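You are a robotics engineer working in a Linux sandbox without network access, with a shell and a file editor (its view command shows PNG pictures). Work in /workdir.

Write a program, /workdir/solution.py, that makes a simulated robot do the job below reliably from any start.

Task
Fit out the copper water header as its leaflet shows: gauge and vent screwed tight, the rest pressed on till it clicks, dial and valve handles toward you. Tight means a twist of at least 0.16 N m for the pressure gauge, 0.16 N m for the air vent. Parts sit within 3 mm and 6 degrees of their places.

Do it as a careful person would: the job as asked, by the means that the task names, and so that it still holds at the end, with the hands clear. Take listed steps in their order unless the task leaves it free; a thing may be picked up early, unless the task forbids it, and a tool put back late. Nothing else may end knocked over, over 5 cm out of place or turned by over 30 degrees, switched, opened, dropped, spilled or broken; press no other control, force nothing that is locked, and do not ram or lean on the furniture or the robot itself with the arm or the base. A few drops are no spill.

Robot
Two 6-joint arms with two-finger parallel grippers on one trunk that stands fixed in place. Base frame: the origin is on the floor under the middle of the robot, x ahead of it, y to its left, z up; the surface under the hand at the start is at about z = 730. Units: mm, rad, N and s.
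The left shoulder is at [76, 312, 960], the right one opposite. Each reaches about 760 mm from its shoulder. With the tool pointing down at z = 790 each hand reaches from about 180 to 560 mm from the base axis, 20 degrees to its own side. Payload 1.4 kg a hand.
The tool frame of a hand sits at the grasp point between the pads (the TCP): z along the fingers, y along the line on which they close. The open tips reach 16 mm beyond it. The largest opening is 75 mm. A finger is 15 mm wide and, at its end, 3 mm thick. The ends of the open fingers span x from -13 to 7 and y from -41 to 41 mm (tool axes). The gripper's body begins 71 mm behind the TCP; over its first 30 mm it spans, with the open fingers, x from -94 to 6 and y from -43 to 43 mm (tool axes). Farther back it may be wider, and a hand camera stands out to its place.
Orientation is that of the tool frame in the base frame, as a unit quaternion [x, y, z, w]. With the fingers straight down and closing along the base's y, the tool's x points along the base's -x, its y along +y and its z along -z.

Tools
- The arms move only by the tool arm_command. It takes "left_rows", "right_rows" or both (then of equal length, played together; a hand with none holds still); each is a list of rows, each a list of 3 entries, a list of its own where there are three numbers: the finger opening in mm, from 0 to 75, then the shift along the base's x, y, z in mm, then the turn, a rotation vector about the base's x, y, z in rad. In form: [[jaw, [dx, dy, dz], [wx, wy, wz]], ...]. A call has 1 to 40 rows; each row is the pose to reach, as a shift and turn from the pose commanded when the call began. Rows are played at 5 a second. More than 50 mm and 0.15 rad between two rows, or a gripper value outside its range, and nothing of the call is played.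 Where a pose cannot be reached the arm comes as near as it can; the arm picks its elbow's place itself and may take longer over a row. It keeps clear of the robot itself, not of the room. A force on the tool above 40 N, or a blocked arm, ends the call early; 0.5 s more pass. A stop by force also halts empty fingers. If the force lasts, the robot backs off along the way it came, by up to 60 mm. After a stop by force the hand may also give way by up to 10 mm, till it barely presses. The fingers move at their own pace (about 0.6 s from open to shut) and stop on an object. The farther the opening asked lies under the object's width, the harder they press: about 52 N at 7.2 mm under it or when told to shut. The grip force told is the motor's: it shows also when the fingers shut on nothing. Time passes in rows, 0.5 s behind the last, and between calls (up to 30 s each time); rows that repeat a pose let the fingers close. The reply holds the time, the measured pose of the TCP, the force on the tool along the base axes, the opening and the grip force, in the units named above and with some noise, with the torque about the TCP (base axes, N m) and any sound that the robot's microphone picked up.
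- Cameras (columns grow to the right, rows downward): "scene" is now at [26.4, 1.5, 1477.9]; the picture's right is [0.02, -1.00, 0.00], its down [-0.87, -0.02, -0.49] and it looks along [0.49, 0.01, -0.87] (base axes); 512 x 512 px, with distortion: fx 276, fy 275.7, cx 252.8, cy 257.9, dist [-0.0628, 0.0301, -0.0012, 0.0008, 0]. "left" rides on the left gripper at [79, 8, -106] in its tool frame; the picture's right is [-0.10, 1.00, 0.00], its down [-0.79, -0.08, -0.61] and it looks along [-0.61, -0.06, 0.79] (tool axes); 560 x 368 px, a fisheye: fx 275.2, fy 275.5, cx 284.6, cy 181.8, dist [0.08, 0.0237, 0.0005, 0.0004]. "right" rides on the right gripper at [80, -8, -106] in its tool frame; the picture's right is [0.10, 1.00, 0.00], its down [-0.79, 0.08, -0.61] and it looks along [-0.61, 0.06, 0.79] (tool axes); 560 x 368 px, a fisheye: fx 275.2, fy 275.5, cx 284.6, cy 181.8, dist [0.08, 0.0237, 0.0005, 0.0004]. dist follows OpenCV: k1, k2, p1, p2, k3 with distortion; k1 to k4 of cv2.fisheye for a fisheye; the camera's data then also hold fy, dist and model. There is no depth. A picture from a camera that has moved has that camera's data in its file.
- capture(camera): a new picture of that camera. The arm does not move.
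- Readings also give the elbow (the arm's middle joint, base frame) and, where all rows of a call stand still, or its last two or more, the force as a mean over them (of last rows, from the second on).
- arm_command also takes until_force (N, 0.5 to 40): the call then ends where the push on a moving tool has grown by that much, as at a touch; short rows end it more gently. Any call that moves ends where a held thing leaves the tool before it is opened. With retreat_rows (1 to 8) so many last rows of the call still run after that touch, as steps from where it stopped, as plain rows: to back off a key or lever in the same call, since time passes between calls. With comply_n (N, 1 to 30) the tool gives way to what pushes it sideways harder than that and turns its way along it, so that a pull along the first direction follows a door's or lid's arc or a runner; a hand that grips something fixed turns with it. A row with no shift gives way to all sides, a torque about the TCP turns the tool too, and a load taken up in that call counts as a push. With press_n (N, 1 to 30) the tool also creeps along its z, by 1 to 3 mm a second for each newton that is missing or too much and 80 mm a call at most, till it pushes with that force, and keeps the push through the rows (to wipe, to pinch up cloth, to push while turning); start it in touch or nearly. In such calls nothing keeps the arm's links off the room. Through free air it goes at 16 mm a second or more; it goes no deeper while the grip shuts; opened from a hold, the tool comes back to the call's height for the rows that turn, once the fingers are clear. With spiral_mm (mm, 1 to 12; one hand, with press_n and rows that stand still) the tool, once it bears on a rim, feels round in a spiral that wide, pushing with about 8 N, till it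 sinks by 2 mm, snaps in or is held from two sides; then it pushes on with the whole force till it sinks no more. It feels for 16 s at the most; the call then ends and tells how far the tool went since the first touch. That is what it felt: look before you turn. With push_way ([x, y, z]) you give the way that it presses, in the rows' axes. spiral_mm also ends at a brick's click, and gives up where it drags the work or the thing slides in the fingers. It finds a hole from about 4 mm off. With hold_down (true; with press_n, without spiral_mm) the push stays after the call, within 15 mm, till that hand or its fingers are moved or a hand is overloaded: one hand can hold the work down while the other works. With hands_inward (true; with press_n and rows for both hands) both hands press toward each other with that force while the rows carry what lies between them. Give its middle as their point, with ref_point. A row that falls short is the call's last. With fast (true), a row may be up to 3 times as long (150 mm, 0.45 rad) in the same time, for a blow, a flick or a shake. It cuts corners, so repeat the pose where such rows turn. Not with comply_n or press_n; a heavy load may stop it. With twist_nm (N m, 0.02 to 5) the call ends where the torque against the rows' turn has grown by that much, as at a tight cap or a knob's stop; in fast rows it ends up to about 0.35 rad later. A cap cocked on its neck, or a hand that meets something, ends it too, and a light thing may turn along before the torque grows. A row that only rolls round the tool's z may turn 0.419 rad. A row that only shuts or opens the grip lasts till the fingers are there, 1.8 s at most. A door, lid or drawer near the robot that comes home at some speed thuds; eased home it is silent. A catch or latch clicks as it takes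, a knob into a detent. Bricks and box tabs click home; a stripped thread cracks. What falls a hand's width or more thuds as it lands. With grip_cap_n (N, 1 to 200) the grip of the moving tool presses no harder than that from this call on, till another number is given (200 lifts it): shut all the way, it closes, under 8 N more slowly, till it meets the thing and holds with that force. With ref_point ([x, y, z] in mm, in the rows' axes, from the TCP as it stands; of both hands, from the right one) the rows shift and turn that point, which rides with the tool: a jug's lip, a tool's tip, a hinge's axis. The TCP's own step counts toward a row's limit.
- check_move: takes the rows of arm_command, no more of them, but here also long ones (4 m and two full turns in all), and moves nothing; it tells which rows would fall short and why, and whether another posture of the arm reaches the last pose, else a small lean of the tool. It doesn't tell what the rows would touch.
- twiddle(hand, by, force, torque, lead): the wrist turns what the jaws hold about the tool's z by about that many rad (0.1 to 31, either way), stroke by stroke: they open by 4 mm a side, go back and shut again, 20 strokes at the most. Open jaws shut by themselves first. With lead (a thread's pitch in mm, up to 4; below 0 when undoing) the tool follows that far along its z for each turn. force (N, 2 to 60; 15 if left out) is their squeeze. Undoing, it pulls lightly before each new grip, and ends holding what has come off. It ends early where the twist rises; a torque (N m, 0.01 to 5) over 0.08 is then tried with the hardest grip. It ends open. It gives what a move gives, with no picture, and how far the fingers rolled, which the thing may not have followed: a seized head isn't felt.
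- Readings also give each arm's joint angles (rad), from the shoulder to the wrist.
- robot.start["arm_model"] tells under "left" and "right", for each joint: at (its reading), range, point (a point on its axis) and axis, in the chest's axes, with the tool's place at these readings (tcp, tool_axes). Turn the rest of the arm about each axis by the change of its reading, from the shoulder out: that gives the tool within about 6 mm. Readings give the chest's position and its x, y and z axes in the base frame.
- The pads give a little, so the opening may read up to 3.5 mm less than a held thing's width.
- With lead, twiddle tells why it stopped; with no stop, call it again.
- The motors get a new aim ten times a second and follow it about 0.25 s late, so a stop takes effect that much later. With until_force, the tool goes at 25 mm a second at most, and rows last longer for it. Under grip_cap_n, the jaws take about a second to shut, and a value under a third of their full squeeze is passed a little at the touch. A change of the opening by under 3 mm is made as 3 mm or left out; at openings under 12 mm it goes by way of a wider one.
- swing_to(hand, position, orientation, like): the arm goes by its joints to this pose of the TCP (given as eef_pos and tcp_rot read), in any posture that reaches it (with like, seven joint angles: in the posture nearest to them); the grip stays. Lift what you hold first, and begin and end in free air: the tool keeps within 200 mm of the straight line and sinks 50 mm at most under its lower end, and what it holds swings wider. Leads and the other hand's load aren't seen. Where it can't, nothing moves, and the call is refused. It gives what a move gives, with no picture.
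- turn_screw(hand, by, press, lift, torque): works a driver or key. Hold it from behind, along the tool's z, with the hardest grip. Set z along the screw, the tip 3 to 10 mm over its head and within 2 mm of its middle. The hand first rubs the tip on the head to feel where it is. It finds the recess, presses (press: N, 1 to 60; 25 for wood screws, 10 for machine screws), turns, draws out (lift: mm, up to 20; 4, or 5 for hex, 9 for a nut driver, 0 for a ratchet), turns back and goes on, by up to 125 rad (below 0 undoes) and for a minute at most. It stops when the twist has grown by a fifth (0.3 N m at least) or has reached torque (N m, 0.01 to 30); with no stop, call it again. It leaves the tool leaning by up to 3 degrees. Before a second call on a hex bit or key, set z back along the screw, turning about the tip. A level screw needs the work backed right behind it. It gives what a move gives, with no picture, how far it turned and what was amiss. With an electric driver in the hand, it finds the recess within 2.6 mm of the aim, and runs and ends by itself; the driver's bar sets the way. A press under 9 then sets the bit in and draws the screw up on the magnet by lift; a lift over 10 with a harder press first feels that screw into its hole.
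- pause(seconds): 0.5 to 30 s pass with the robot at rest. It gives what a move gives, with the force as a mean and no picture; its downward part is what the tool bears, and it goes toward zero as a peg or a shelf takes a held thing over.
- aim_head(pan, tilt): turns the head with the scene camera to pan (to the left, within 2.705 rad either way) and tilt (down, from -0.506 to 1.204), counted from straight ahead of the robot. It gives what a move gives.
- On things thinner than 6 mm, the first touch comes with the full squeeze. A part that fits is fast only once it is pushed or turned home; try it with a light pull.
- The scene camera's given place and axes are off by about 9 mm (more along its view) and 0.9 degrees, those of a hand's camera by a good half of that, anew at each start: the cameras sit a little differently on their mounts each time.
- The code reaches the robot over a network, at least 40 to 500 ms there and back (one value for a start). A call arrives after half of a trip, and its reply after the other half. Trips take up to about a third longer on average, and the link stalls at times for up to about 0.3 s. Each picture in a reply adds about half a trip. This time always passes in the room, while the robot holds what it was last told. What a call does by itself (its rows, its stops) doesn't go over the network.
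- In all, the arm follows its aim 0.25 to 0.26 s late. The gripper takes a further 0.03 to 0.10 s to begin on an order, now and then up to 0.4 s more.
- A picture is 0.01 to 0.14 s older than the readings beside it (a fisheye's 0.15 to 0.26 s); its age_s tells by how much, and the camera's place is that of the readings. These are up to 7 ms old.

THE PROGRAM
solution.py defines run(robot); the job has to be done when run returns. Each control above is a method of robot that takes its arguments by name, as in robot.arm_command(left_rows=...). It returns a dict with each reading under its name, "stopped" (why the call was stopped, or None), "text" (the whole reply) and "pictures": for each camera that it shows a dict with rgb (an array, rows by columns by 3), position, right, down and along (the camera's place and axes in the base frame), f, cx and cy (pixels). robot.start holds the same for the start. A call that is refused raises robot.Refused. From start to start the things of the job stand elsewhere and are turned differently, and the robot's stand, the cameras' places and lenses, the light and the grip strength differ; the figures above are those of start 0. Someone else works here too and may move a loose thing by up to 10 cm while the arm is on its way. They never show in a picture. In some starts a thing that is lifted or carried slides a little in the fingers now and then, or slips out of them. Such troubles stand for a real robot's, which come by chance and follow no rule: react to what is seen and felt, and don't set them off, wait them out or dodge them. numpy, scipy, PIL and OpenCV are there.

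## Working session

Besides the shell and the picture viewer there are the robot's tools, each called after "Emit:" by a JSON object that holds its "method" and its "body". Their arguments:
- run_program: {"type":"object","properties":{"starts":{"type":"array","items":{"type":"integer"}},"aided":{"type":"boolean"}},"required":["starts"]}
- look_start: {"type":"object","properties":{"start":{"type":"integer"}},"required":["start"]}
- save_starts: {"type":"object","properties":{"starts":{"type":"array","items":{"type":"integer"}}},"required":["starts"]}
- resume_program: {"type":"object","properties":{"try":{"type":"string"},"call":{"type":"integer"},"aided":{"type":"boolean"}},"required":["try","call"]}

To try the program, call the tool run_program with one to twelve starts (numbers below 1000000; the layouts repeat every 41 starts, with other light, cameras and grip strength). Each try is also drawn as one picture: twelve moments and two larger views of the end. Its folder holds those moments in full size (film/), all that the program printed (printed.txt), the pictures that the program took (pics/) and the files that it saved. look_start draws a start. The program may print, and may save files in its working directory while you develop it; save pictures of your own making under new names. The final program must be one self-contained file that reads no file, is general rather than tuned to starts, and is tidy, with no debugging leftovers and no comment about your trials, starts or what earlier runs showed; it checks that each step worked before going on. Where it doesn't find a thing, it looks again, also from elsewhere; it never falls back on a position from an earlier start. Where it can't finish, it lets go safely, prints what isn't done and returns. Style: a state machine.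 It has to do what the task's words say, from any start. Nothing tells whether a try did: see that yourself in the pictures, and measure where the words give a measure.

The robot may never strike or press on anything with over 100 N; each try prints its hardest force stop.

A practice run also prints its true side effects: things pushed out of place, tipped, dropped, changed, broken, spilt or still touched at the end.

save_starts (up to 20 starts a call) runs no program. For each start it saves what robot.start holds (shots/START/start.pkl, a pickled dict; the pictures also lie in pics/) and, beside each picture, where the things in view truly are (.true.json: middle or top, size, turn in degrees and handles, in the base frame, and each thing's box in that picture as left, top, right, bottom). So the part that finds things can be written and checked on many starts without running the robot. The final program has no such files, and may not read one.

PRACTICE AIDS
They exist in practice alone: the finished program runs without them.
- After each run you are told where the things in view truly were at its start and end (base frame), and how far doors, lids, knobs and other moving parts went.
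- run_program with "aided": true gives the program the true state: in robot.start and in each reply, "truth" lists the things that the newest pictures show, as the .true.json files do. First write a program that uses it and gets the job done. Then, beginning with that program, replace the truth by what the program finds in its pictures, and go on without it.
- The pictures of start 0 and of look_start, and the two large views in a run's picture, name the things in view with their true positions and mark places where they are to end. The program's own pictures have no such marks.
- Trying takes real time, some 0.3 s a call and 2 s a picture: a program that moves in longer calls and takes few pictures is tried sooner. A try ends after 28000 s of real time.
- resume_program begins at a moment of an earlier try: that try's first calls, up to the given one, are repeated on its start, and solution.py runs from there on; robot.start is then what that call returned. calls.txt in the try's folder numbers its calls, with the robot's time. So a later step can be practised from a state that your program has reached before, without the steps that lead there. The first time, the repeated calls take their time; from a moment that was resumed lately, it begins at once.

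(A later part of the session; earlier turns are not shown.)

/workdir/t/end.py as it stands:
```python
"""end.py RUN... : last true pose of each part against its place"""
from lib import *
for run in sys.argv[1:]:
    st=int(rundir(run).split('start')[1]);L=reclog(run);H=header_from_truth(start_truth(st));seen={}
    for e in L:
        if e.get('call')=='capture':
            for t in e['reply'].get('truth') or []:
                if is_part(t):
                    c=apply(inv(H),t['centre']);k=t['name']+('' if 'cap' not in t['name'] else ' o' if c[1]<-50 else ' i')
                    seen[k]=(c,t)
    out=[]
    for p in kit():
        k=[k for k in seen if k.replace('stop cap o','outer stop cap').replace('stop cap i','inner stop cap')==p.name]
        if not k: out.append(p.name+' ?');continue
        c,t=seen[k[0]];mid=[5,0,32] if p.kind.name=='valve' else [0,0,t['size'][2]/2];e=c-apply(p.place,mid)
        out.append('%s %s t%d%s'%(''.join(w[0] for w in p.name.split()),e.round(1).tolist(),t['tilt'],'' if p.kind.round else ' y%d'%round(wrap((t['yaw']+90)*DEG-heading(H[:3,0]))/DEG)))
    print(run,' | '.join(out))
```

Emit:
{"method": "run_program", "body": {"starts": [273,274,276,279,280,281,282,283,285,247,256,267], "aided": true}}

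```text
start 273: the program ran to its end; ended at 1782 s after 870 calls; force stops 0; side effects: none; picture: runs/049_start273/film.png
truly, at the start (base frame, mm): red valve middle [613.0, 159.0, 741.0], turned 175.0 degrees; red pipe middle [465.0, 215.0, 781.0], turned 90.0 degrees; blue valve middle [562.0, -99.0, 741.0], turned 90.0 degrees; blue pipe middle [365.0, 215.0, 781.0], turned 90.0 degrees; white valve middle [342.0, -180.0, 741.0], turned -60.0 degrees; white pipe middle [415.0, 215.0, 781.0], turned 90.0 degrees; orange valve middle [288.0, 45.0, 741.0], turned -6.0 degrees; orange pipe middle [515.0, 215.0, 781.0], turned 90.0 degrees; stop cap middle [494.0, 290.0, 745.0], turned -173.0 degrees; stop cap middle [383.0, -107.0, 745.0], turned 122.0 degrees; pressure gauge middle [347.0, -309.0, 741.0], turned 88.0 degrees; air vent middle [308.0, -80.0, 746.0], turned -53.0 degrees; clear cover middle [320.0, 507.0, 746.0], turned -90.0 degrees; thumb nut middle [355.0, 335.0, 737.0], turned 90.0 degrees; turntable base middle [435.0, 507.0, 758.0], turned -90.0 degrees; thumb nut middle [425.0, 335.0, 737.0], turned 90.0 degrees
truly, at the end (base frame, mm): red valve middle [455.0, 55.0, 822.0], turned -90.0 degrees; red pipe middle [459.0, 55.0, 877.0], turned 57.0 degrees; blue valve middle [455.0, 5.0, 822.0], turned -90.0 degrees; blue pipe middle [459.0, 5.0, 877.0], turned 90.0 degrees; white valve middle [455.0, -95.0, 822.0], turned -90.0 degrees; white pipe middle [459.0, -95.0, 877.0], turned 34.0 degrees; orange valve middle [455.0, -145.0, 822.0], turned -90.0 degrees; orange pipe middle [459.0, -145.0, 877.0], turned 134.0 degrees; stop cap middle [460.0, -45.0, 805.0], turned 133.0 degrees; stop cap middle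 [460.0, -195.0, 805.0], turned 147.0 degrees; pressure gauge middle [460.0, 120.0, 823.0], turned -90.0 degrees; air vent middle [460.0, -260.0, 821.0], turned -127.0 degrees; clear cover middle [320.0, 507.0, 746.0], turned -90.0 degrees
The header is fitted out.
[870] END t=1782 real=2492 cpu=188 pics=189

start 274: the program ran to its end; ended at 1818 s after 909 calls; force stops 0; side effects: none; picture: runs/049_start274/film.png
truly, at the start (base frame, mm): red valve middle [357.0, 82.0, 741.0], turned 42.0 degrees; red pipe middle [515.0, 315.0, 781.0], turned 90.0 degrees; blue valve middle [439.0, 11.0, 741.0], turned 158.0 degrees; blue pipe middle [415.0, 315.0, 781.0], turned 90.0 degrees; white valve middle [658.0, -22.0, 741.0], turned 27.0 degrees; white pipe middle [465.0, 315.0, 781.0], turned 90.0 degrees; orange valve middle [637.0, 247.0, 741.0], turned 150.0 degrees; orange pipe middle [565.0, 315.0, 781.0], turned 90.0 degrees; stop cap middle [343.0, 230.0, 745.0], turned 15.0 degrees; stop cap middle [433.0, 104.0, 745.0], turned -122.0 degrees; pressure gauge middle [628.0, -226.0, 741.0], turned 39.0 degrees; air vent middle [627.0, -123.0, 746.0], turned -101.0 degrees; thumb nut middle [405.0, 435.0, 737.0], turned 90.0 degrees; thumb nut middle [475.0, 435.0, 737.0], turned 90.0 degrees; red crank middle [585.0, 427.0, 745.0], turned -90.0 degrees; clear cover middle [370.0, 607.0, 746.0], turned -90.0 degrees
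truly, at the end (base frame, mm): red valve middle [505.0, 155.0, 822.0], turned -90.0 degrees; red pipe middle [509.0, 156.0, 877.0], turned 22.0 degrees; blue valve middle [504.0, 105.0, 822.0], turned -90.0 degrees; blue pipe middle [508.0, 105.0, 877.0], turned 68.0 degrees; white valve middle [505.0, 5.0, 822.0], turned -89.0 degrees; white pipe middle [509.0, 5.0, 877.0], turned 34.0 degrees; orange valve middle [505.0, -45.0, 822.0], turned -89.0 degrees; orange pipe middle [509.0, -45.0, 877.0], turned 34.0 degrees; stop cap middle [510.0, 55.0, 805.0], turned 79.0 degrees; stop cap middle [510.0, -95.0, 805.0], turned -168.0 degrees; pressure gauge middle [510.0, 220.0, 823.0], turned -90.0 degrees; air vent middle [510.0, -160.0, 821.0], turned -103.0 degrees; clear cover middle [370.0, 607.0, 746.0], turned -90.0 degrees
PICK: the inner stop cap isn't where it was.
  ^ [410] inner stop cap
PICK: the left hand met something.
  ^ [447] orange valve
PICK: the fingers have no room round the orange valve.
  ^ [452] orange valve
The header is fitted out.
[909] END t=1818 real=2448 cpu=181 pics=193

start 276: the program ran to its end; ended at 2018 s after 1244 calls; force stops 0; side effects: none; picture: runs/049_start276/film.png
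truly, at the start (base frame, mm): red valve middle [294.0, 123.0, 741.0], turned -156.0 degrees; red pipe middle [415.0, 215.0, 781.0], turned 90.0 degrees; blue valve middle [522.0, -61.0, 741.0], turned 4.0 degrees; blue pipe middle [315.0, 215.0, 781.0], turned 90.0 degrees; white valve middle [511.0, -193.0, 741.0], turned -126.0 degrees; white pipe middle [365.0, 215.0, 781.0], turned 90.0 degrees; orange valve middle [305.0, -81.0, 741.0], turned 72.0 degrees; orange pipe middle [465.0, 215.0, 781.0], turned 90.0 degrees; stop cap middle [501.0, 38.0, 745.0], turned 157.0 degrees; stop cap middle [303.0, -293.0, 745.0], turned -104.0 degrees; pressure gauge middle [274.0, -171.0, 741.0], turned -58.0 degrees; air vent middle [327.0, -231.0, 746.0], turned 177.0 degrees; clear cover middle [270.0, 508.0, 746.0], turned -90.0 degrees; thumb nut middle [305.0, 335.0, 737.0], turned 90.0 degrees; turntable base middle [385.0, 508.0, 758.0], turned -90.0 degrees; thumb nut middle [375.0, 335.0, 737.0], turned 90.0 degrees
truly, at the end (base frame, mm): red valve middle [405.0, 55.0, 822.0], turned -89.0 degrees; red pipe middle [409.0, 56.0, 877.0], turned 12.0 degrees; blue valve middle [405.0, 5.0, 822.0], turned -88.0 degrees; blue pipe middle [409.0, 6.0, 877.0], turned 146.0 degrees; white valve middle [405.0, -95.0, 822.0], turned -90.0 degrees; white pipe middle [409.0, -94.0, 877.0], turned 34.0 degrees; orange valve middle [405.0, -145.0, 822.0], turned -91.0 degrees; orange pipe middle [410.0, -145.0, 877.0], turned 124.0 degrees; stop cap middle [410.0, -195.0, 805.0], turned 60.0 degrees; stop cap middle [410.0, -45.0, 805.0], turned -137.0 degrees; pressure gauge middle [410.0, 120.0, 823.0], turned -89.0 degrees; air vent middle [410.0, -260.0, 821.0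], turned -67.0 degrees; clear cover middle [270.0, 508.0, 746.0], turned -90.0 degrees
SET_ON: the pressure gauge didn't go in.
  ^ [198] pressure gauge
SET_ON: the pressure gauge didn't go in.
  ^ [309] pressure gauge
PUT_DOWN: the left hand met something.
  ^ [315] pressure gauge
PUT_DOWN: the left hand met something.
  ^ [320] pressure gauge
LAY_DOWN: the pressure gauge isn't where it was left.
  ^ [326] pressure gauge
PICK: the left hand met something.
  ^ [342] pressure gauge
PICK: the pressure gauge isn't where it was.
  ^ [347] pressure gauge
CARRY: the air vent slipped out of the fingers.
  ^ [380] air vent
The header is fitted out.
[1244] END t=2018 real=3107 cpu=302 pics=302

start 279: the program ran to its end; ended at 2048 s after 1032 calls; force stops 0; side effects: none; picture: runs/049_start279/film.png
truly, at the start (base frame, mm): red valve middle [608.0, -14.0, 741.0], turned -152.0 degrees; red pipe middle [515.0, 215.0, 781.0], turned 90.0 degrees; blue valve middle [607.0, -225.0, 741.0], turned 157.0 degrees; blue pipe middle [415.0, 215.0, 781.0], turned 90.0 degrees; white valve middle [333.0, -331.0, 741.0], turned 97.0 degrees; white pipe middle [465.0, 215.0, 781.0], turned 90.0 degrees; orange valve middle [326.0, 66.0, 741.0], turned 127.0 degrees; orange pipe middle [565.0, 215.0, 781.0], turned 90.0 degrees; stop cap middle [700.0, 96.0, 745.0], turned -168.0 degrees; stop cap middle [393.0, -231.0, 745.0], turned 89.0 degrees; pressure gauge middle [387.0, -293.0, 741.0], turned 76.0 degrees; air vent middle [450.0, -283.0, 746.0], turned 88.0 degrees; clear cover middle [370.0, 508.0, 746.0], turned -90.0 degrees; thumb nut middle [405.0, 335.0, 737.0], turned 90.0 degrees; turntable base middle [485.0, 508.0, 758.0], turned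 -90.0 degrees; thumb nut middle [475.0, 335.0, 737.0], turned 90.0 degrees
truly, at the end (base frame, mm): red valve middle [505.0, 55.0, 822.0], turned -90.0 degrees; red pipe middle [509.0, 56.0, 877.0], turned 46.0 degrees; blue valve middle [505.0, 5.0, 822.0], turned -90.0 degrees; blue pipe middle [509.0, 6.0, 877.0], turned 56.0 degrees; white valve middle [505.0, -94.0, 822.0], turned -90.0 degrees; white pipe middle [510.0, -94.0, 877.0], turned 45.0 degrees; orange valve middle [505.0, -145.0, 822.0], turned -90.0 degrees; orange pipe middle [510.0, -144.0, 877.0], turned -180.0 degrees; stop cap middle [510.0, -195.0, 805.0], turned -152.0 degrees; stop cap middle [510.0, -45.0, 805.0], turned 55.0 degrees; pressure gauge middle [510.0, 120.0, 823.0], turned -90.0 degrees; air vent middle [510.0, -260.0, 821.0], turned 34.0 degrees; clear cover middle [370.0, 508.0, 746.0], turned -90.0 degrees
CARRY: the blue valve slipped out of the fingers.
  ^ [687] blue valve
CARRY: the red valve slipped out of the fingers.
  ^ [782] red valve
The header is fitted out.
[1032] END t=2048 real=2759 cpu=214 pics=223

start 280: the program ran to its end; ended at 1584 s after 828 calls; force stops 0; side effects: none; picture: runs/049_start280/film.png
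truly, at the start (base frame, mm): red valve middle [518.0, -265.0, 742.0], turned 166.0 degrees; red pipe middle [465.0, 115.0, 781.0], turned 90.0 degrees; blue valve middle [321.0, -159.0, 741.0], turned -90.0 degrees; blue pipe middle [365.0, 115.0, 781.0], turned 90.0 degrees; white valve middle [379.0, -289.0, 741.0], turned -43.0 degrees; white pipe middle [415.0, 115.0, 781.0], turned 90.0 degrees; orange valve middle [294.0, -436.0, 741.0], turned 149.0 degrees; orange pipe middle [515.0, 115.0, 781.0], turned 90.0 degrees; stop cap middle [563.0, -44.0, 745.0], turned -76.0 degrees; stop cap middle [477.0, -504.0, 745.0], turned -131.0 degrees; pressure gauge middle [568.0, -292.0, 741.0], turned -38.0 degrees; air vent middle [575.0, -170.0, 746.0], turned -37.0 degrees; thumb nut middle [355.0, 235.0, 737.0], turned 90.0 degrees; thumb nut middle [425.0, 235.0, 737.0], turned 90.0 degrees; red crank middle [535.0, 228.0, 745.0], turned -90.0 degrees
truly, at the end (base frame, mm): red valve middle [455.0, -45.0, 822.0], turned -90.0 degrees; red pipe middle [460.0, -44.0, 877.0], turned 34.0 degrees; blue valve middle [455.0, -95.0, 822.0], turned -90.0 degrees; blue pipe middle [460.0, -95.0, 877.0], turned 78.0 degrees; white valve middle [455.0, -195.0, 822.0], turned -90.0 degrees; white pipe middle [460.0, -195.0, 877.0], turned 12.0 degrees; orange valve middle [455.0, -245.0, 822.0], turned -90.0 degrees; orange pipe middle [461.0, -245.0, 877.0], turned 55.0 degrees; stop cap middle [460.0, -295.0, 805.0], turned -163.0 degrees; stop cap middle [460.0, -145.0, 805.0], turned 3.0 degrees; pressure gauge middle [460.0, 20.0, 823.0], turned -91.0 degrees; air vent middle [460.0, -360.0, 821.0], turned 137.0 degrees; clear cover middle [320.0, 408.0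, 746.0], turned -90.0 degrees
PICK: the right hand was stopped.
  ^ [598] red valve
The header is fitted out.
[828] END t=1584 real=2283 cpu=174 pics=185

start 281: the program ran to its end; ended at 2410 s after 1162 calls; force stops 0; side effects: none; picture: runs/049_start281/film.png
truly, at the start (base frame, mm): red valve middle [306.0, 127.0, 741.0], turned 21.0 degrees; red pipe middle [465.0, 315.0, 781.0], turned 90.0 degrees; blue valve middle [524.0, -68.0, 741.0], turned -9.0 degrees; blue pipe middle [365.0, 315.0, 781.0], turned 90.0 degrees; white valve middle [576.0, 102.0, 741.0], turned -24.0 degrees; white pipe middle [415.0, 315.0, 781.0], turned 90.0 degrees; orange valve middle [333.0, -158.0, 741.0], turned 7.0 degrees; orange pipe middle [515.0, 315.0, 781.0], turned 90.0 degrees; stop cap middle [262.0, -67.0, 745.0], turned -111.0 degrees; stop cap middle [347.0, -87.0, 745.0], turned -68.0 degrees; pressure gauge middle [359.0, -11.0, 741.0], turned -9.0 degrees; air vent middle [589.0, -53.0, 746.0], turned 26.0 degrees; thumb nut middle [355.0, 435.0, 737.0], turned 90.0 degrees; thumb nut middle [425.0, 435.0, 737.0], turned 90.0 degrees; red crank middle [535.0, 428.0, 745.0], turned -90.0 degrees
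truly, at the end (base frame, mm): red valve middle [455.0, 155.0, 822.0], turned -90.0 degrees; red pipe middle [460.0, 155.0, 877.0], turned 46.0 degrees; blue valve middle [454.0, 105.0, 822.0], turned -90.0 degrees; blue pipe middle [458.0, 106.0, 877.0], turned 0.0 degrees; white valve middle [455.0, 5.0, 822.0], turned -89.0 degrees; white pipe middle [459.0, 6.0, 877.0], turned 23.0 degrees; orange valve middle [455.0, -45.0, 822.0], turned -90.0 degrees; orange pipe middle [459.0, -45.0, 877.0], turned 90.0 degrees; stop cap middle [460.0, -95.0, 805.0], turned -123.0 degrees; stop cap middle [460.0, 55.0, 805.0], turned -52.0 degrees; pressure gauge middle [460.0, 220.0, 823.0], turned -90.0 degrees; air vent middle [460.0, -160.0, 821.0], turned 112.0 degrees; clear cover middle [320.0, 608.0, 746.0], turned -90.0 degrees; thumb nut middle [355.0, 435.0, 737.0], turned 90.0 degrees
PICK: the inner stop cap isn't where it was.
  ^ [629] inner stop cap
CARRY: the orange pipe slipped out of the fingers.
  ^ [943] orange pipe
PICK: the orange pipe isn't where it was.
  ^ [975] orange pipe
The header is fitted out.
[1162] END t=2410 real=3238 cpu=235 pics=231

start 282: the program ran to its end; ended at 1591 s after 856 calls; force stops 0; side effects: none; picture: runs/049_start282/film.png
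truly, at the start (base frame, mm): red valve middle [352.0, -78.0, 741.0], turned -80.0 degrees; red pipe middle [465.0, 215.0, 781.0], turned 90.0 degrees; blue valve middle [320.0, 274.0, 741.0], turned -108.0 degrees; blue pipe middle [365.0, 215.0, 781.0], turned 90.0 degrees; white valve middle [355.0, 4.0, 741.0], turned -13.0 degrees; white pipe middle [415.0, 215.0, 781.0], turned 90.0 degrees; orange valve middle [287.0, -315.0, 741.0], turned -172.0 degrees; orange pipe middle [515.0, 215.0, 781.0], turned 90.0 degrees; stop cap middle [539.0, -190.0, 745.0], turned 35.0 degrees; stop cap middle [275.0, -99.0, 745.0], turned 59.0 degrees; pressure gauge middle [349.0, -158.0, 741.0], turned 139.0 degrees; air vent middle [561.0, 2.0, 746.0], turned -154.0 degrees; leaflet middle [680.0, -132.0, 863.0], turned -90.0 degrees; thumb nut middle [355.0, 335.0, 737.0], turned 90.0 degrees; thumb nut middle [425.0, 335.0, 737.0], turned 90.0 degrees
truly, at the end (base frame, mm): red valve middle [455.0, 55.0, 822.0], turned -90.0 degrees; red pipe middle [460.0, 56.0, 877.0], turned 56.0 degrees; blue valve middle [455.0, 5.0, 822.0], turned -90.0 degrees; blue pipe middle [459.0, 6.0, 877.0], turned 89.0 degrees; white valve middle [455.0, -95.0, 822.0], turned -89.0 degrees; white pipe middle [459.0, -94.0, 877.0], turned 33.0 degrees; orange valve middle [455.0, -145.0, 822.0], turned -90.0 degrees; orange pipe middle [460.0, -145.0, 877.0], turned 111.0 degrees; stop cap middle [460.0, -45.0, 805.0], turned 82.0 degrees; stop cap middle [460.0, -195.0, 805.0], turned 16.0 degrees; pressure gauge middle [460.0, 120.0, 823.0], turned -90.0 degrees; air vent middle [460.0, -260.0, 821.0], turned -29.0 degrees; clear cover middle [320.0, 507.0, 746.0], turned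 -90.0 degrees
PICK: the blue valve slipped out of the fingers.
  ^ [573] blue valve
The header is fitted out.
[856] END t=1591 real=2267 cpu=185 pics=191

start 283: the program ran to its end; ended at 1452 s after 851 calls; force stops 0; side effects: none; picture: runs/049_start283/film.png
truly, at the start (base frame, mm): red valve middle [530.0, -52.0, 741.0], turned -158.0 degrees; red pipe middle [415.0, 215.0, 781.0], turned 90.0 degrees; blue valve middle [520.0, 91.0, 741.0], turned -133.0 degrees; blue pipe middle [315.0, 215.0, 781.0], turned 90.0 degrees; white valve middle [523.0, -269.0, 741.0], turned -153.0 degrees; white pipe middle [365.0, 215.0, 781.0], turned 90.0 degrees; orange valve middle [476.0, -28.0, 741.0], turned -1.0 degrees; orange pipe middle [465.0, 215.0, 781.0], turned 90.0 degrees; stop cap middle [523.0, 29.0, 745.0], turned -108.0 degrees; stop cap middle [236.0, -249.0, 745.0], turned 2.0 degrees; pressure gauge middle [522.0, -127.0, 741.0], turned -110.0 degrees; air vent middle [530.0, -203.0, 746.0], turned 153.0 degrees; clear cover middle [270.0, 508.0, 746.0], turned -90.0 degrees; thumb nut middle [305.0, 335.0, 737.0], turned 90.0 degrees; turntable base middle [385.0, 508.0, 758.0], turned -90.0 degrees; thumb nut middle [375.0, 335.0, 737.0], turned 90.0 degrees
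truly, at the end (base frame, mm): red valve middle [405.0, 55.0, 822.0], turned -89.0 degrees; red pipe middle [410.0, 55.0, 877.0], turned 67.0 degrees; blue valve middle [405.0, 5.0, 822.0], turned -89.0 degrees; blue pipe middle [409.0, 5.0, 877.0], turned 80.0 degrees; white valve middle [405.0, -95.0, 822.0], turned -89.0 degrees; white pipe middle [410.0, -94.0, 877.0], turned 23.0 degrees; orange valve middle [405.0, -145.0, 822.0], turned -90.0 degrees; orange pipe middle [409.0, -144.0, 877.0], turned 123.0 degrees; stop cap middle [410.0, -195.0, 805.0], turned 164.0 degrees; stop cap middle [410.0, -45.0, 805.0], turned 42.0 degrees; pressure gauge middle [410.0, 120.0, 823.0], turned -90.0 degrees; air vent middle [410.0, -260.0, 821.0], turned 90.0 degrees; clear cover middle [270.0, 508.0, 746.0], turned -90.0 degrees; thumb nut middle [305.0, 335.0, 737.0], turned 90.0 degrees; turntable base middle [385.0, 508.0, 758.0], turned -90.0 degrees
PICK: the inner stop cap slipped out of the fingers.
  ^ [398] inner stop cap
PICK: the inner stop cap slipped out of the fingers.
  ^ [411] inner stop cap
The header is fitted out.
[851] END t=1452 real=2115 cpu=189 pics=190

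start 285: the program ran to its end; ended at 1440 s after 836 calls; force stops 0; side effects: none; picture: runs/049_start285/film.png
truly, at the start (base frame, mm): red valve middle [400.0, -51.0, 741.0], turned -4.0 degrees; red pipe middle [465.0, 315.0, 781.0], turned 90.0 degrees; blue valve middle [281.0, 285.0, 741.0], turned -137.0 degrees; blue pipe middle [365.0, 315.0, 781.0], turned 90.0 degrees; white valve middle [518.0, -206.0, 741.0], turned -42.0 degrees; white pipe middle [415.0, 315.0, 781.0], turned 90.0 degrees; orange valve middle [338.0, 389.0, 741.0], turned 97.0 degrees; orange pipe middle [515.0, 315.0, 781.0], turned 90.0 degrees; stop cap middle [594.0, 280.0, 745.0], turned 40.0 degrees; stop cap middle [370.0, 84.0, 745.0], turned -157.0 degrees; pressure gauge middle [566.0, -15.0, 741.0], turned 97.0 degrees; air vent middle [298.0, -222.0, 746.0], turned -106.0 degrees; thumb nut middle [355.0, 435.0, 737.0], turned 90.0 degrees; thumb nut middle [425.0, 435.0, 737.0], turned 90.0 degrees; red crank middle [535.0, 427.0, 745.0], turned -90.0 degrees; clear cover middle [320.0, 607.0, 746.0], turned -90.0 degrees
truly, at the end (base frame, mm): red valve middle [455.0, 155.0, 822.0], turned -90.0 degrees; red pipe middle [459.0, 155.0, 877.0], turned 11.0 degrees; blue valve middle [455.0, 105.0, 822.0], turned -89.0 degrees; blue pipe middle [459.0, 105.0, 877.0], turned 67.0 degrees; white valve middle [455.0, 5.0, 822.0], turned -89.0 degrees; white pipe middle [459.0, 5.0, 877.0], turned 23.0 degrees; orange valve middle [455.0, -45.0, 822.0], turned -90.0 degrees; orange pipe middle [459.0, -44.0, 877.0], turned 33.0 degrees; stop cap middle [460.0, 55.0, 805.0], turned 52.0 degrees; stop cap middle [460.0, -95.0, 805.0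], turned 104.0 degrees; pressure gauge middle [460.0, 220.0, 823.0], turned -89.0 degrees; air vent middle [460.0, -160.0, 821.0], turned -169.0 degrees; clear cover middle [320.0, 607.0, 746.0], turned -90.0 degrees; thumb nut middle [355.0, 435.0, 737.0], turned 90.0 degrees
The header is fitted out.
[836] END t=1440 real=2120 cpu=177 pics=183

start 247: the program ran to its end; ended at 1708 s after 976 calls; force stops 0; side effects: none; picture: runs/049_start247/film.png
truly, at the start (base frame, mm): red valve middle [395.0, 143.0, 741.0], turned -44.0 degrees; red pipe middle [565.0, 165.0, 781.0], turned 90.0 degrees; blue valve middle [653.0, -121.0, 741.0], turned 4.0 degrees; blue pipe middle [465.0, 165.0, 781.0], turned 90.0 degrees; white valve middle [401.0, -183.0, 741.0], turned 163.0 degrees; white pipe middle [515.0, 165.0, 781.0], turned 90.0 degrees; orange valve middle [386.0, 19.0, 741.0], turned -179.0 degrees; orange pipe middle [615.0, 165.0, 781.0], turned 90.0 degrees; stop cap middle [390.0, -111.0, 745.0], turned -4.0 degrees; stop cap middle [517.0, -443.0, 745.0], turned 35.0 degrees; pressure gauge middle [630.0, -182.0, 749.0], turned -86.0 degrees; air vent middle [486.0, -112.0, 746.0], turned -88.0 degrees; clear cover middle [420.0, 458.0, 746.0], turned -90.0 degrees; thumb nut middle [455.0, 285.0, 737.0], turned 90.0 degrees; turntable base middle [535.0, 458.0, 758.0], turned -90.0 degrees; thumb nut middle [525.0, 285.0, 737.0], turned 90.0 degrees
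truly, at the end (base frame, mm): red valve middle [555.0, 5.0, 822.0], turned -90.0 degrees; red pipe middle [559.0, 6.0, 877.0], turned 79.0 degrees; blue valve middle [555.0, -45.0, 822.0], turned -90.0 degrees; blue pipe middle [560.0, -45.0, 877.0], turned 57.0 degrees; white valve middle [555.0, -145.0, 822.0], turned -90.0 degrees; white pipe middle [561.0, -145.0, 877.0], turned 34.0 degrees; orange valve middle [555.0, -195.0, 822.0], turned -90.0 degrees; orange pipe middle [560.0, -195.0, 877.0], turned 124.0 degrees; stop cap middle [560.0, -245.0, 805.0], turned -73.0 degrees; stop cap middle [560.0, -95.0, 805.0], turned 141.0 degrees; pressure gauge middle [560.0, 70.0, 823.0], turned -90.0 degrees; air vent middle [560.0, -310.0, 821.0], turned 138.0 degrees
PICK: the fingers have no room round the pressure gauge.
  ^ [188] pressure gauge
PUT_DOWN: the pressure gauge slipped out of the fingers.
  ^ [229] pressure gauge
PICK: the pressure gauge slipped out of the fingers.
  ^ [250] pressure gauge
SET_ON: the white pipe couldn't be steered to its place.
  ^ [866] white pipe
The header is fitted out.
[976] END t=1708 real=2418 cpu=209 pics=207

start 256: the program ran to its end; ended at 2629 s after 1327 calls; force stops 0; side effects: none; picture: runs/049_start256/film.png
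truly, at the start (base frame, mm): red valve middle [404.0, -38.0, 742.0], turned -9.0 degrees; red pipe middle [465.0, 215.0, 781.0], turned 90.0 degrees; blue valve middle [276.0, -10.0, 741.0], turned 144.0 degrees; blue pipe middle [365.0, 215.0, 781.0], turned 90.0 degrees; white valve middle [374.0, -137.0, 741.0], turned -19.0 degrees; white pipe middle [415.0, 215.0, 781.0], turned 90.0 degrees; orange valve middle [522.0, 31.0, 741.0], turned 8.0 degrees; orange pipe middle [515.0, 215.0, 781.0], turned 90.0 degrees; stop cap middle [282.0, -84.0, 745.0], turned -78.0 degrees; stop cap middle [320.0, -254.0, 745.0], turned -57.0 degrees; pressure gauge middle [526.0, -56.0, 741.0], turned -173.0 degrees; air vent middle [428.0, -306.0, 757.0], turned 130.0 degrees; clear cover middle [320.0, 507.0, 746.0], turned -90.0 degrees; thumb nut middle [355.0, 335.0, 737.0], turned 90.0 degrees; turntable base middle [435.0, 507.0, 758.0], turned -90.0 degrees; thumb nut middle [425.0, 335.0, 737.0], turned 90.0 degrees
truly, at the end (base frame, mm): red valve middle [455.0, 55.0, 822.0], turned -89.0 degrees; red pipe middle [459.0, 57.0, 877.0], turned 56.0 degrees; blue valve middle [455.0, 5.0, 822.0], turned -89.0 degrees; blue pipe middle [459.0, 6.0, 877.0], turned 124.0 degrees; white valve middle [455.0, -95.0, 822.0], turned -90.0 degrees; white pipe middle [461.0, -94.0, 877.0], turned 22.0 degrees; orange valve middle [455.0, -145.0, 822.0], turned -89.0 degrees; orange pipe middle [459.0, -144.0, 877.0], turned 124.0 degrees; stop cap middle [460.0, -195.0, 805.0], turned -125.0 degrees; stop cap middle [460.0, -45.0, 805.0], turned 6.0 degrees; pressure gauge middle [460.0, 120.0, 823.0], turned -91.0 degrees; air vent middle [460.0, -260.0, 821.0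], turned 162.0 degrees; clear cover middle [320.0, 507.0, 746.0], turned -90.0 degrees
PUT_DOWN: the orange valve isn't where it was left.
  ^ [916] orange valve
PICK: the white pipe isn't where it was.
  ^ [1176] white pipe
PICK: the white pipe isn't where it was.
  ^ [1187] white pipe
The header is fitted out.
[1327] END t=2629 real=3585 cpu=295 pics=273

start 267: the program ran to its end; ended at 1471 s after 812 calls; force stops 0; side effects: none; picture: runs/049_start267/film.png
truly, at the start (base frame, mm): red valve middle [426.0, -475.0, 741.0], turned -114.0 degrees; red pipe middle [481.0, -247.0, 781.0], turned 45.0 degrees; blue valve middle [302.0, -325.0, 741.0], turned 151.0 degrees; blue pipe middle [410.0, -177.0, 781.0], turned 45.0 degrees; white valve middle [468.0, -365.0, 741.0], turned 121.0 degrees; white pipe middle [445.0, -212.0, 781.0], turned 45.0 degrees; orange valve middle [331.0, -179.0, 741.0], turned 58.0 degrees; orange pipe middle [516.0, -283.0, 781.0], turned 45.0 degrees; stop cap middle [368.0, -515.0, 745.0], turned -82.0 degrees; stop cap middle [232.0, -371.0, 745.0], turned -120.0 degrees; pressure gauge middle [244.0, -518.0, 779.0], turned -167.0 degrees; air vent middle [299.0, -545.0, 746.0], turned -87.0 degrees; thumb nut middle [488.0, -85.0, 737.0], turned 45.0 degrees; thumb nut middle [537.0, -134.0, 737.0], turned 45.0 degrees; leaflet middle [507.0, -625.0, 863.0], turned -134.0 degrees; clear cover middle [585.0, 62.0, 746.0], turned -135.0 degrees
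truly, at the end (base frame, mm): red valve middle [360.0, -354.0, 822.0], turned -135.0 degrees; red pipe middle [363.0, -358.0, 877.0], turned 101.0 degrees; blue valve middle [325.0, -389.0, 822.0], turned -135.0 degrees; blue pipe middle [329.0, -393.0, 877.0], turned 34.0 degrees; white valve middle [255.0, -460.0, 822.0], turned -134.0 degrees; white pipe middle [258.0, -463.0, 877.0], turned 23.0 degrees; orange valve middle [219.0, -495.0, 822.0], turned -135.0 degrees; orange pipe middle [222.0, -498.0, 877.0], turned 34.0 degrees; stop cap middle [187.0, -534.0, 805.0], turned 125.0 degrees; stop cap middle [293.0, -428.0, 805.0], turned 71.0 degrees; pressure gauge middle [410.0, -311.0, 823.0], turned -135.0 degrees; air vent middle [141.0, -580.0, 821.0], turned 0.0 degrees
CARRY: the air vent slipped out of the fingers.
  ^ [185] air vent
The header is fitted out.
[812] END t=1470 real=2176 cpu=182 pics=191
```

```bash
cd /workdir && tail -2 tr_m3.txt; cat lab2f.txt | tail -5; R=$(ls runs | grep ^049) && ./py t/end.py $R 2>&1 | sed -e 's/\[0.0, 0.0, 0.[05]\]/ok/g; s/\.0//g' | tail -40; head -30 t/tl.py t/ev.py t/calls.py
```

```text
51092 0.90 0.1289 
54032 0.95 0.1155 
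 skip 669 0.40 0.84
048_start263 166 of 206 bad 1 178s
048_start265 178 of 195 bad 0 190s
048_start268 155 of 202 bad 0 162s
048_start270 147 of 178 bad 0 145s
049_start247 pg ok t0 y0 | av ok t0 | osc ok t0 | isc ok t0 | ov ok t0 y0 | wv ok t1 y0 | bv ok t0 y0 | rv ok t1 y0 | op ok t0 | wp [1, 0, 0] t1 | bp ok t0 | rp [-1, 1, 0] t1
049_start256 pg ok t0 y-1 | av ok t0 | osc ok t0 | isc ok t0 | ov ok t1 y1 | wv ok t1 y0 | bv ok t1 y1 | rv ok t2 y1 | op [-1, 1, 0] t1 | wp [1, 1, 0] t1 | bp [-1, 1, 0] t1 | rp [-1, 2, 0] t2
049_start267 pg [-0.2, 0.2, 0.5] t0 y0 | av [-0.2, -0.2, 0] t0 | osc [-0.2, -0.1, 0] t0 | isc [-0.2, -0.2, 0] t0 | ov [-0.2, 0.1, 0] t0 y0 | wv [0.5, 0.3, 0] t0 y1 | bv [-0.2, -0, 0] t0 y0 | rv [-0.2, -0.5, 0] t1 y0 | op [-1, 0.1, 0] t0 | wp [-0.2, 0.3, 0] t0 | bp [0.5, -0, 0] t0 | rp [-0.2, -1.2, 0] t1
049_start273 pg ok t0 y0 | av ok t0 | osc ok t0 | isc ok t0 | ov ok t1 y0 | wv ok t1 y0 | bv ok t1 y0 | rv ok t1 y0 | op [-1, 0, 0] t1 | wp [-1, 0, 0] t1 | bp [-1, 0, 0] t1 | rp [-1, 0, 0] t1
049_start274 pg ok t0 y0 | av ok t0 | osc ok t0 | isc ok t0 | ov ok t1 y1 | wv ok t1 y1 | bv [-1, 0, 0] t1 y0 | rv ok t1 y0 | op [-1, 0, 0] t1 | wp [-1, 0, 0] t1 | bp [-2, 0, 0] t1 | rp [-1, 1, 0] t1
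049_start276 pg ok t0 y1 | av ok t0 | osc ok t0 | isc ok t0 | ov ok t0 y-1 | wv ok t1 y0 | bv ok t1 y2 | rv ok t1 y1 | op ok t0 | wp [-1, 1, 0] t1 | bp [-1, 1, 0] t1 | rp [-1, 1, 0] t1
049_start279 pg ok t0 y0 | av ok t0 | osc ok t0 | isc ok t0 | ov ok t0 y0 | wv [0, 1, 0] t1 y0 | bv ok t1 y0 | rv ok t1 y0 | op [0, 1, 0] t0 | wp [0, 1, 0] t1 | bp [-1, 1, 0] t1 | rp [-1, 1, 0] t1
049_start280 pg ok t0 y-1 | av ok t0 | osc ok t0 | isc ok t0 | ov ok t1 y0 | wv ok t0 y0 | bv ok t0 y0 | rv ok t1 y0 | op [1, 0, 0] t1 | wp ok t0 | bp ok t0 | rp [0, 1, 0] t1
049_start281 pg ok t0 y0 | av ok t0 | osc ok t0 | isc ok t0 | ov ok t1 y0 | wv ok t1 y1 | bv [-1, 0, 0] t1 y0 | rv ok t0 y0 | op [-1, 0, 0] t179 | wp [-1, 1, 0] t1 | bp [-2, 1, 0] t1 | rp ok t0
049_start282 pg ok t0 y0 | av ok t0 | osc ok t0 | isc ok t0 | ov ok t0 y0 | wv ok t1 y1 | bv ok t1 y0 | rv ok t0 y0 | op ok t0 | wp [-1, 1, 0] t1 | bp [-1, 1, 0] t1 | rp [0, 1, 0] t0
049_start283 pg ok t0 y0 | av ok t0 | osc ok t0 | isc ok t0 | ov ok t1 y0 | wv ok t1 y1 | bv ok t1 y1 | rv ok t0 y1 | op [-1, 1, 0] t1 | wp [0, 1, 0] t1 | bp [-1, 0, 0] t1 | rp ok t0
049_start285 pg ok t0 y1 | av ok t0 | osc ok t0 | isc ok t0 | ov ok t1 y0 | wv ok t0 y1 | bv ok t1 y1 | rv ok t1 y0 | op [-1, 1, 0] t1 | wp [-1, 0, 0] t0 | bp [-1, 0, 0] t1 | rp [-1, 0, 0] t1
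==> t/tl.py <==
"""timeline of a run: tl.py RUN [from to]"""
from lib import *
L=reclog(sys.argv[1]);lo,hi=(int(sys.argv[2]),int(sys.argv[3])) if len(sys.argv)>2 else (0,99999);out=[]
names=[p.name for p in kit()]
for e in L:
    if 'mark' in e and lo<=e['n']<=hi:
        j=e['job'];p=j['part'];nm=names[p[1]] if p else ''
        if e['mark']=='PICK': out.append('\n'+nm+' '+j['plan'][0][0].upper()+('' if j['plain'] else 'm')+('e' if j['route'][2] else '')+':')
        if e['mark']=='SCREW': out.append('\n'+nm+':')
        out.append('%s[%d]'%(e['mark'],e['n']))
print(' '.join(out))

==> t/ev.py <==
"""errors against the truth, look by look: ev.py RUN [from to]"""
from lib import *
run=rundir(sys.argv[1]);st=int(run.split('start')[1]);L=reclog(sys.argv[1]);lo,hi=(int(sys.argv[2]),int(sys.argv[3])) if len(sys.argv)>2 else (0,99999)
H=header_from_truth(start_truth(st));P=kit();state='';cur=None;truth=None
def err(d,i,truth,D):
    p=P[i];T=D@d['pose'];c=[]
    for t in truth:
        if is_part(t) and t['name'] in p.name:
            mid=[5,0,32] if p.kind.name=='valve' else [0,0,t['size'][2]/2]
            e=apply(T,mid)-np.array(t['centre']);tl=angle_between(T[:3,2],EZ)/DEG
            c.append((np.linalg.norm(e),'%s tilt %.1f/%.1f'%(e,tl,t['tilt'])+('' if p.kind.round else ' yaw %.1f'%(wrap(heading(T[:3,1])-t['yaw']*DEG)/DEG))+' foot %.0f'%(t['foot_top_z'][0]-730)))
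    return min(c)[1] if c else '-'
if __name__=='__main__':
  for e in L:
    if 'mark' in e: state=e['mark'];cur=e['job']['part']
    if e.get('call')=='capture': truth=e['reply'].get('truth') or []
    if 'view' in e and lo<=e['n']<=hi:
        S=e['world'];D=H@inv(S['header']);h=S['hands'][e['side']];s='%d %s %s %s sure %.2f'%(e['n'],state,e.get('caller'),e['side'][0],e['sure'])
        if cur and state not in('SURVEY',):
            d=S['parts'][cur[1]];s+=' '+d['name']+(' held %.2f '%h['rest']['sure'] if h['part'] is not None else ' ')+(err(d,cur[1],truth,D) if d['pose'] is not None else 'LOST')
        print(s)

==> t/calls.py <==
"""calls.py RUN from to : calls with forces, looks with errors"""
from ev import *
side=None
for e in L:
    if 'mark' in e:
        state=e['mark'];cur=e['job']['part']
        if lo<=e['n']<=hi: print('--',state)
    if e.get('call')=='capture': truth=e['reply'].get('truth') or []
    if not lo<=e.get('n',-1)<=hi: continue
    if e.get('call')=='arm_command':
        a=e['args'];s='left' if 'left_rows' in a else 'right';r=e['reply'];rows=a[s+'_rows']
        print(e['n'],'n%d j%d'%(len(rows),rows[-1][0]),np.array(rows[-1][1]).round(1),'%.0f°'%(np.linalg.norm(rows[-1][2])/DEG),'at',r[s+'_eef_pos'],'F',r[s+'_force'],'Mz',r[s+'_moment'][2],'w',r[s+'_grip_width'],r.get('heard') or '',r['stopped'] or '')
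    if 'view' in e:
        S=e['world'];D=H@inv(S['header']);h=S['hands'][e['side']];s='%d   LOOK %s %.2f'%(e['n'],e.get('caller'),e['sure'])
        if cur:
            d=S['parts'][cur[1]];s+=(' held %.2f '%h['rest']['sure'] if h['part'] is not None else ' ')+(err(d,cur[1],truth,D) if d['pose'] is not None else 'LOST')
            s+=' true '+str([(apply(inv(H),t['centre']).round(0).tolist()) for t in truth if t['name'] in d['name']])
        print(s)
```

```bash
cd /workdir && ./py t/tl.py 049_start276 | cut -c1-200 | head -90
```

```text
ORIENT[0] SURVEY[4] CHOOSE[25] 
pressure gauge R: PICK[25] CARRY[33] PUT_DOWN[35] CHOOSE[42] 
pressure gauge R: PICK[42] CARRY[50] PUT_DOWN[53] CHOOSE[60] SEEK[60] CHOOSE[65] SEEK[65] CHOOSE[69] 
pressure gauge L: PICK[69] CARRY[78] SET_ON[80] RECOVER[198] CARRY[201] SET_ON[203] RECOVER[309] CARRY[312] PUT_DOWN[314] RECOVER[315] CARRY[317] PUT_DOWN[319] RECOVER[320] LAY_DOWN[321] RECOVER[326] 
pressure gauge Lm: PICK[333] RECOVER[342] CHOOSE[344] 
pressure gauge Lm: PICK[344] RECOVER[347] CHOOSE[348] 
air vent R: PICK[348] CARRY[359] PUT_DOWN[361] CHOOSE[368] 
air vent L: PICK[368] CARRY[379] RECOVER[380] CHOOSE[381] SEEK[381] CHOOSE[387] 
air vent L: PICK[387] CARRY[398] PUT_DOWN[401] CHOOSE[408] 
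air vent R: PICK[408] CARRY[418] SET_ON[420] CHOOSE[439] 
air vent: SCREW[439] CHECK[539] CHOOSE[539] 
pressure gauge Lm: PICK[539] CARRY[549] PUT_DOWN[551] CHOOSE[557] 
pressure gauge L: PICK[557] CARRY[565] PUT_DOWN[567] CHOOSE[575] 
pressure gauge L: PICK[575] CARRY[583] SET_ON[585] CHOOSE[596] 
pressure gauge: SCREW[596] CHECK[704] CHOOSE[704] 
outer stop cap R: PICK[704] CARRY[715] SET_ON[717] PRESS[729] CHECK[738] CHOOSE[738] SEEK[738] CHOOSE[743] 
inner stop cap R: PICK[743] CARRY[753] SET_ON[755] PRESS[767] CHECK[775] CHOOSE[775] 
orange valve R: PICK[775] CARRY[785] PUT_DOWN[787] CHOOSE[792] 
orange valve R: PICK[792] CARRY[800] PUT_DOWN[802] CHOOSE[809] SEEK[809] CHOOSE[815] SEEK[815] CHOOSE[819] 
orange valve R: PICK[819] CARRY[829] SET_ON[831] PRESS[857] CHECK[872] CHOOSE[874] 
white valve R: PICK[874] CARRY[882] PUT_DOWN[884] CHOOSE[889] 
white valve R: PICK[889] CARRY[898] PUT_DOWN[900] CHOOSE[908] SEEK[908] CHOOSE[914] SEEK[914] CHOOSE[918] 
white valve R: PICK[918] CARRY[928] SET_ON[930] PRESS[937] CHECK[949] CHOOSE[951] 
blue valve R: PICK[951] CARRY[959] PUT_DOWN[962] CHOOSE[969] SEEK[969] CHOOSE[975] 
blue valve L: PICK[975] CARRY[984] SET_ON[986] PRESS[994] CHECK[1006] CHOOSE[1008] 
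red valve L: PICK[1008] CARRY[1017] PUT_DOWN[1019] CHOOSE[1027] 
red valve R: PICK[1027] CARRY[1039] PUT_DOWN[1041] CHOOSE[1049] SEEK[1049] CHOOSE[1055] 
red valve L: PICK[1055] CARRY[1065] SET_ON[1067] PRESS[1076] CHECK[1085] CHOOSE[1087] 
orange pipe L: PICK[1087] CARRY[1096] SET_ON[1098] PRESS[1120] CHECK[1131] CHOOSE[1131] 
white pipe L: PICK[1131] CARRY[1139] SET_ON[1141] PRESS[1157] CHECK[1171] CHOOSE[1171] SEEK[1171] CHOOSE[1175] 
blue pipe L: PICK[1175] CARRY[1183] SET_ON[1185] PRESS[1196] CHECK[1206] CHOOSE[1206] 
red pipe L: PICK[1206] CARRY[1214] SET_ON[1216] PRESS[1229] CHECK[1237] CHOOSE[1237] INSPECT[1237] FINISH[1241] END[1244]
```

```bash
cd /workdir && cat src/c_things.py
```

```text
# --------------------------------------------------------------------------
# The kit.  A part's frame sits at its lower end, z along it, x toward its handle or dial.
# The header's frame sits on the bench under its middle, y toward the gauge's end.
# --------------------------------------------------------------------------

BENCH_Z = 730.0
STUB_TOP, SOCKET_TOP = 81.0, 65.0


def collet(material):
    return [Cone(0, 1, 12.9, 12.9, material, ends=((8.2, BORE), None)), Cone(1, 5.5, 13, 13, BLACK)]


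def threaded_foot():
    return [Cone(0, 11, 5.6, 5.6, BRASS), hexagon(11, 23, 18, BRASS)]


def valve_shape(colour):
    return Shape(collet(colour) + [
        Cone(5.5, 22, 12.9, 12.9, colour), Cone(22, 42, 12.6, 12.6, BRASS),
        Cone(42, 64, 12.9, 12.9, colour, ends=(None, (8.2, BORE))),
        Cone(12, 18.5, 3, 3, BRASS, pose([0, 0, 32], frame_along(EX, EZ))),
        rounded_box((18, 23), (-5, 5), (16, 48), 1.3, colour)])


def pipe_shape(colour):
    return Shape([Cone(0, 90, 7.7, 7.7, colour, ends=((5.7, BORE), (5.7, BORE)))])


def cap_shape():
    return Shape(collet(BRASS) + [Cone(5.5, 26.8, 12.9, 12.9, BRASS), Cone(26.8, 30, 12.9, 10, BRASS)])


def vent_shape():
    return Shape(threaded_foot() + [Cone(23, 26, 13, 15.8, BRASS), Cone(26, 60, 15.8, 15.8, BRASS),
                                    Cone(60, 63, 15.8, 13, BRASS), Cone(63, 72, 4.6, 4.6, RED)])


def gauge_shape():
    case = pose([0, 0, 51], frame_along(EX, EZ))
    return Shape(threaded_foot() + [
        Cone(23, 29, 5, 5, BRASS), Cone(-11, -9.5, 22.3, 23.8, BLACK, case), Cone(-9.5, 9.5, 23.8, 23.8, BLACK, case),
        Cone(9.5, 11, 23.8, 22.5, BLACK, case, (None, (21.9, DIAL)))])


def header_shape():
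    solids = [Cone(-213, 213, 14.1, 14.1, COPPER, pose([0, 0, 33.1], frame_along(EY)))]
    for y in range(-125, 126, 50):
        at = pose([0, y, 0])
        solids += [Cone(38, 53, 10.4, 10.4, COPPER, at), Cone(53, 55, 10.4, 8.4, COPPER, at),
                   Cone(55, STUB_TOP - 1, 7.7, 7.7, COPPER, at), Cone(STUB_TOP - 1, STUB_TOP, 7.7, 6.7, COPPER, at)]
    for side in (1, -1):
        solids += [Cone(38, SOCKET_TOP, 11.9, 11.9, BRASS, pose([0, 190 * side, 0]), (None, (6.5, BORE))),
                   rounded_box((-20, 20), (158 * side - 7.2, 158 * side + 7.2), (12, 49.7), 1.5, BLACK)]
    return Shape(solids)


HEADER = header_shape()
TIMBER = Shape([box((-30, 30), (-225, 225), (0, 14), WOOD), box((-125, 84), (265, 305), (0, 28), WOOD),
                box((-125, 84), (-305, -265), (0, 28), WOOD)])
LEAFLET = Shape([Block([[x + d, y, z] for x, z in ((0, 3), (143, 263)) for y in (-210, 210) for d in (0, 1)], PAPER)])
OTHER_KIT = Shape([box((-118, -92), (392, 418), (0, 15), OTHER), box((-48, -22), (392, 418), (0, 15), OTHER),
                   box((50, 100), (386, 409), (0, 31), OTHER), box((-165, 140), (460, 820), (0, 62), OTHER),
                   Block([[x, y, z] for x, z in ((195, 0), (338, 265), (390, 0)) for y in (370, 795)], OTHER)])
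BENCH_LOW, BENCH_HIGH = np.array([-222.0, -350.0]), np.array([480.0, 868.0])
PLATE = Shape([box((-100, 156), (-436, 436), (790, 860), ROBOT)])
```

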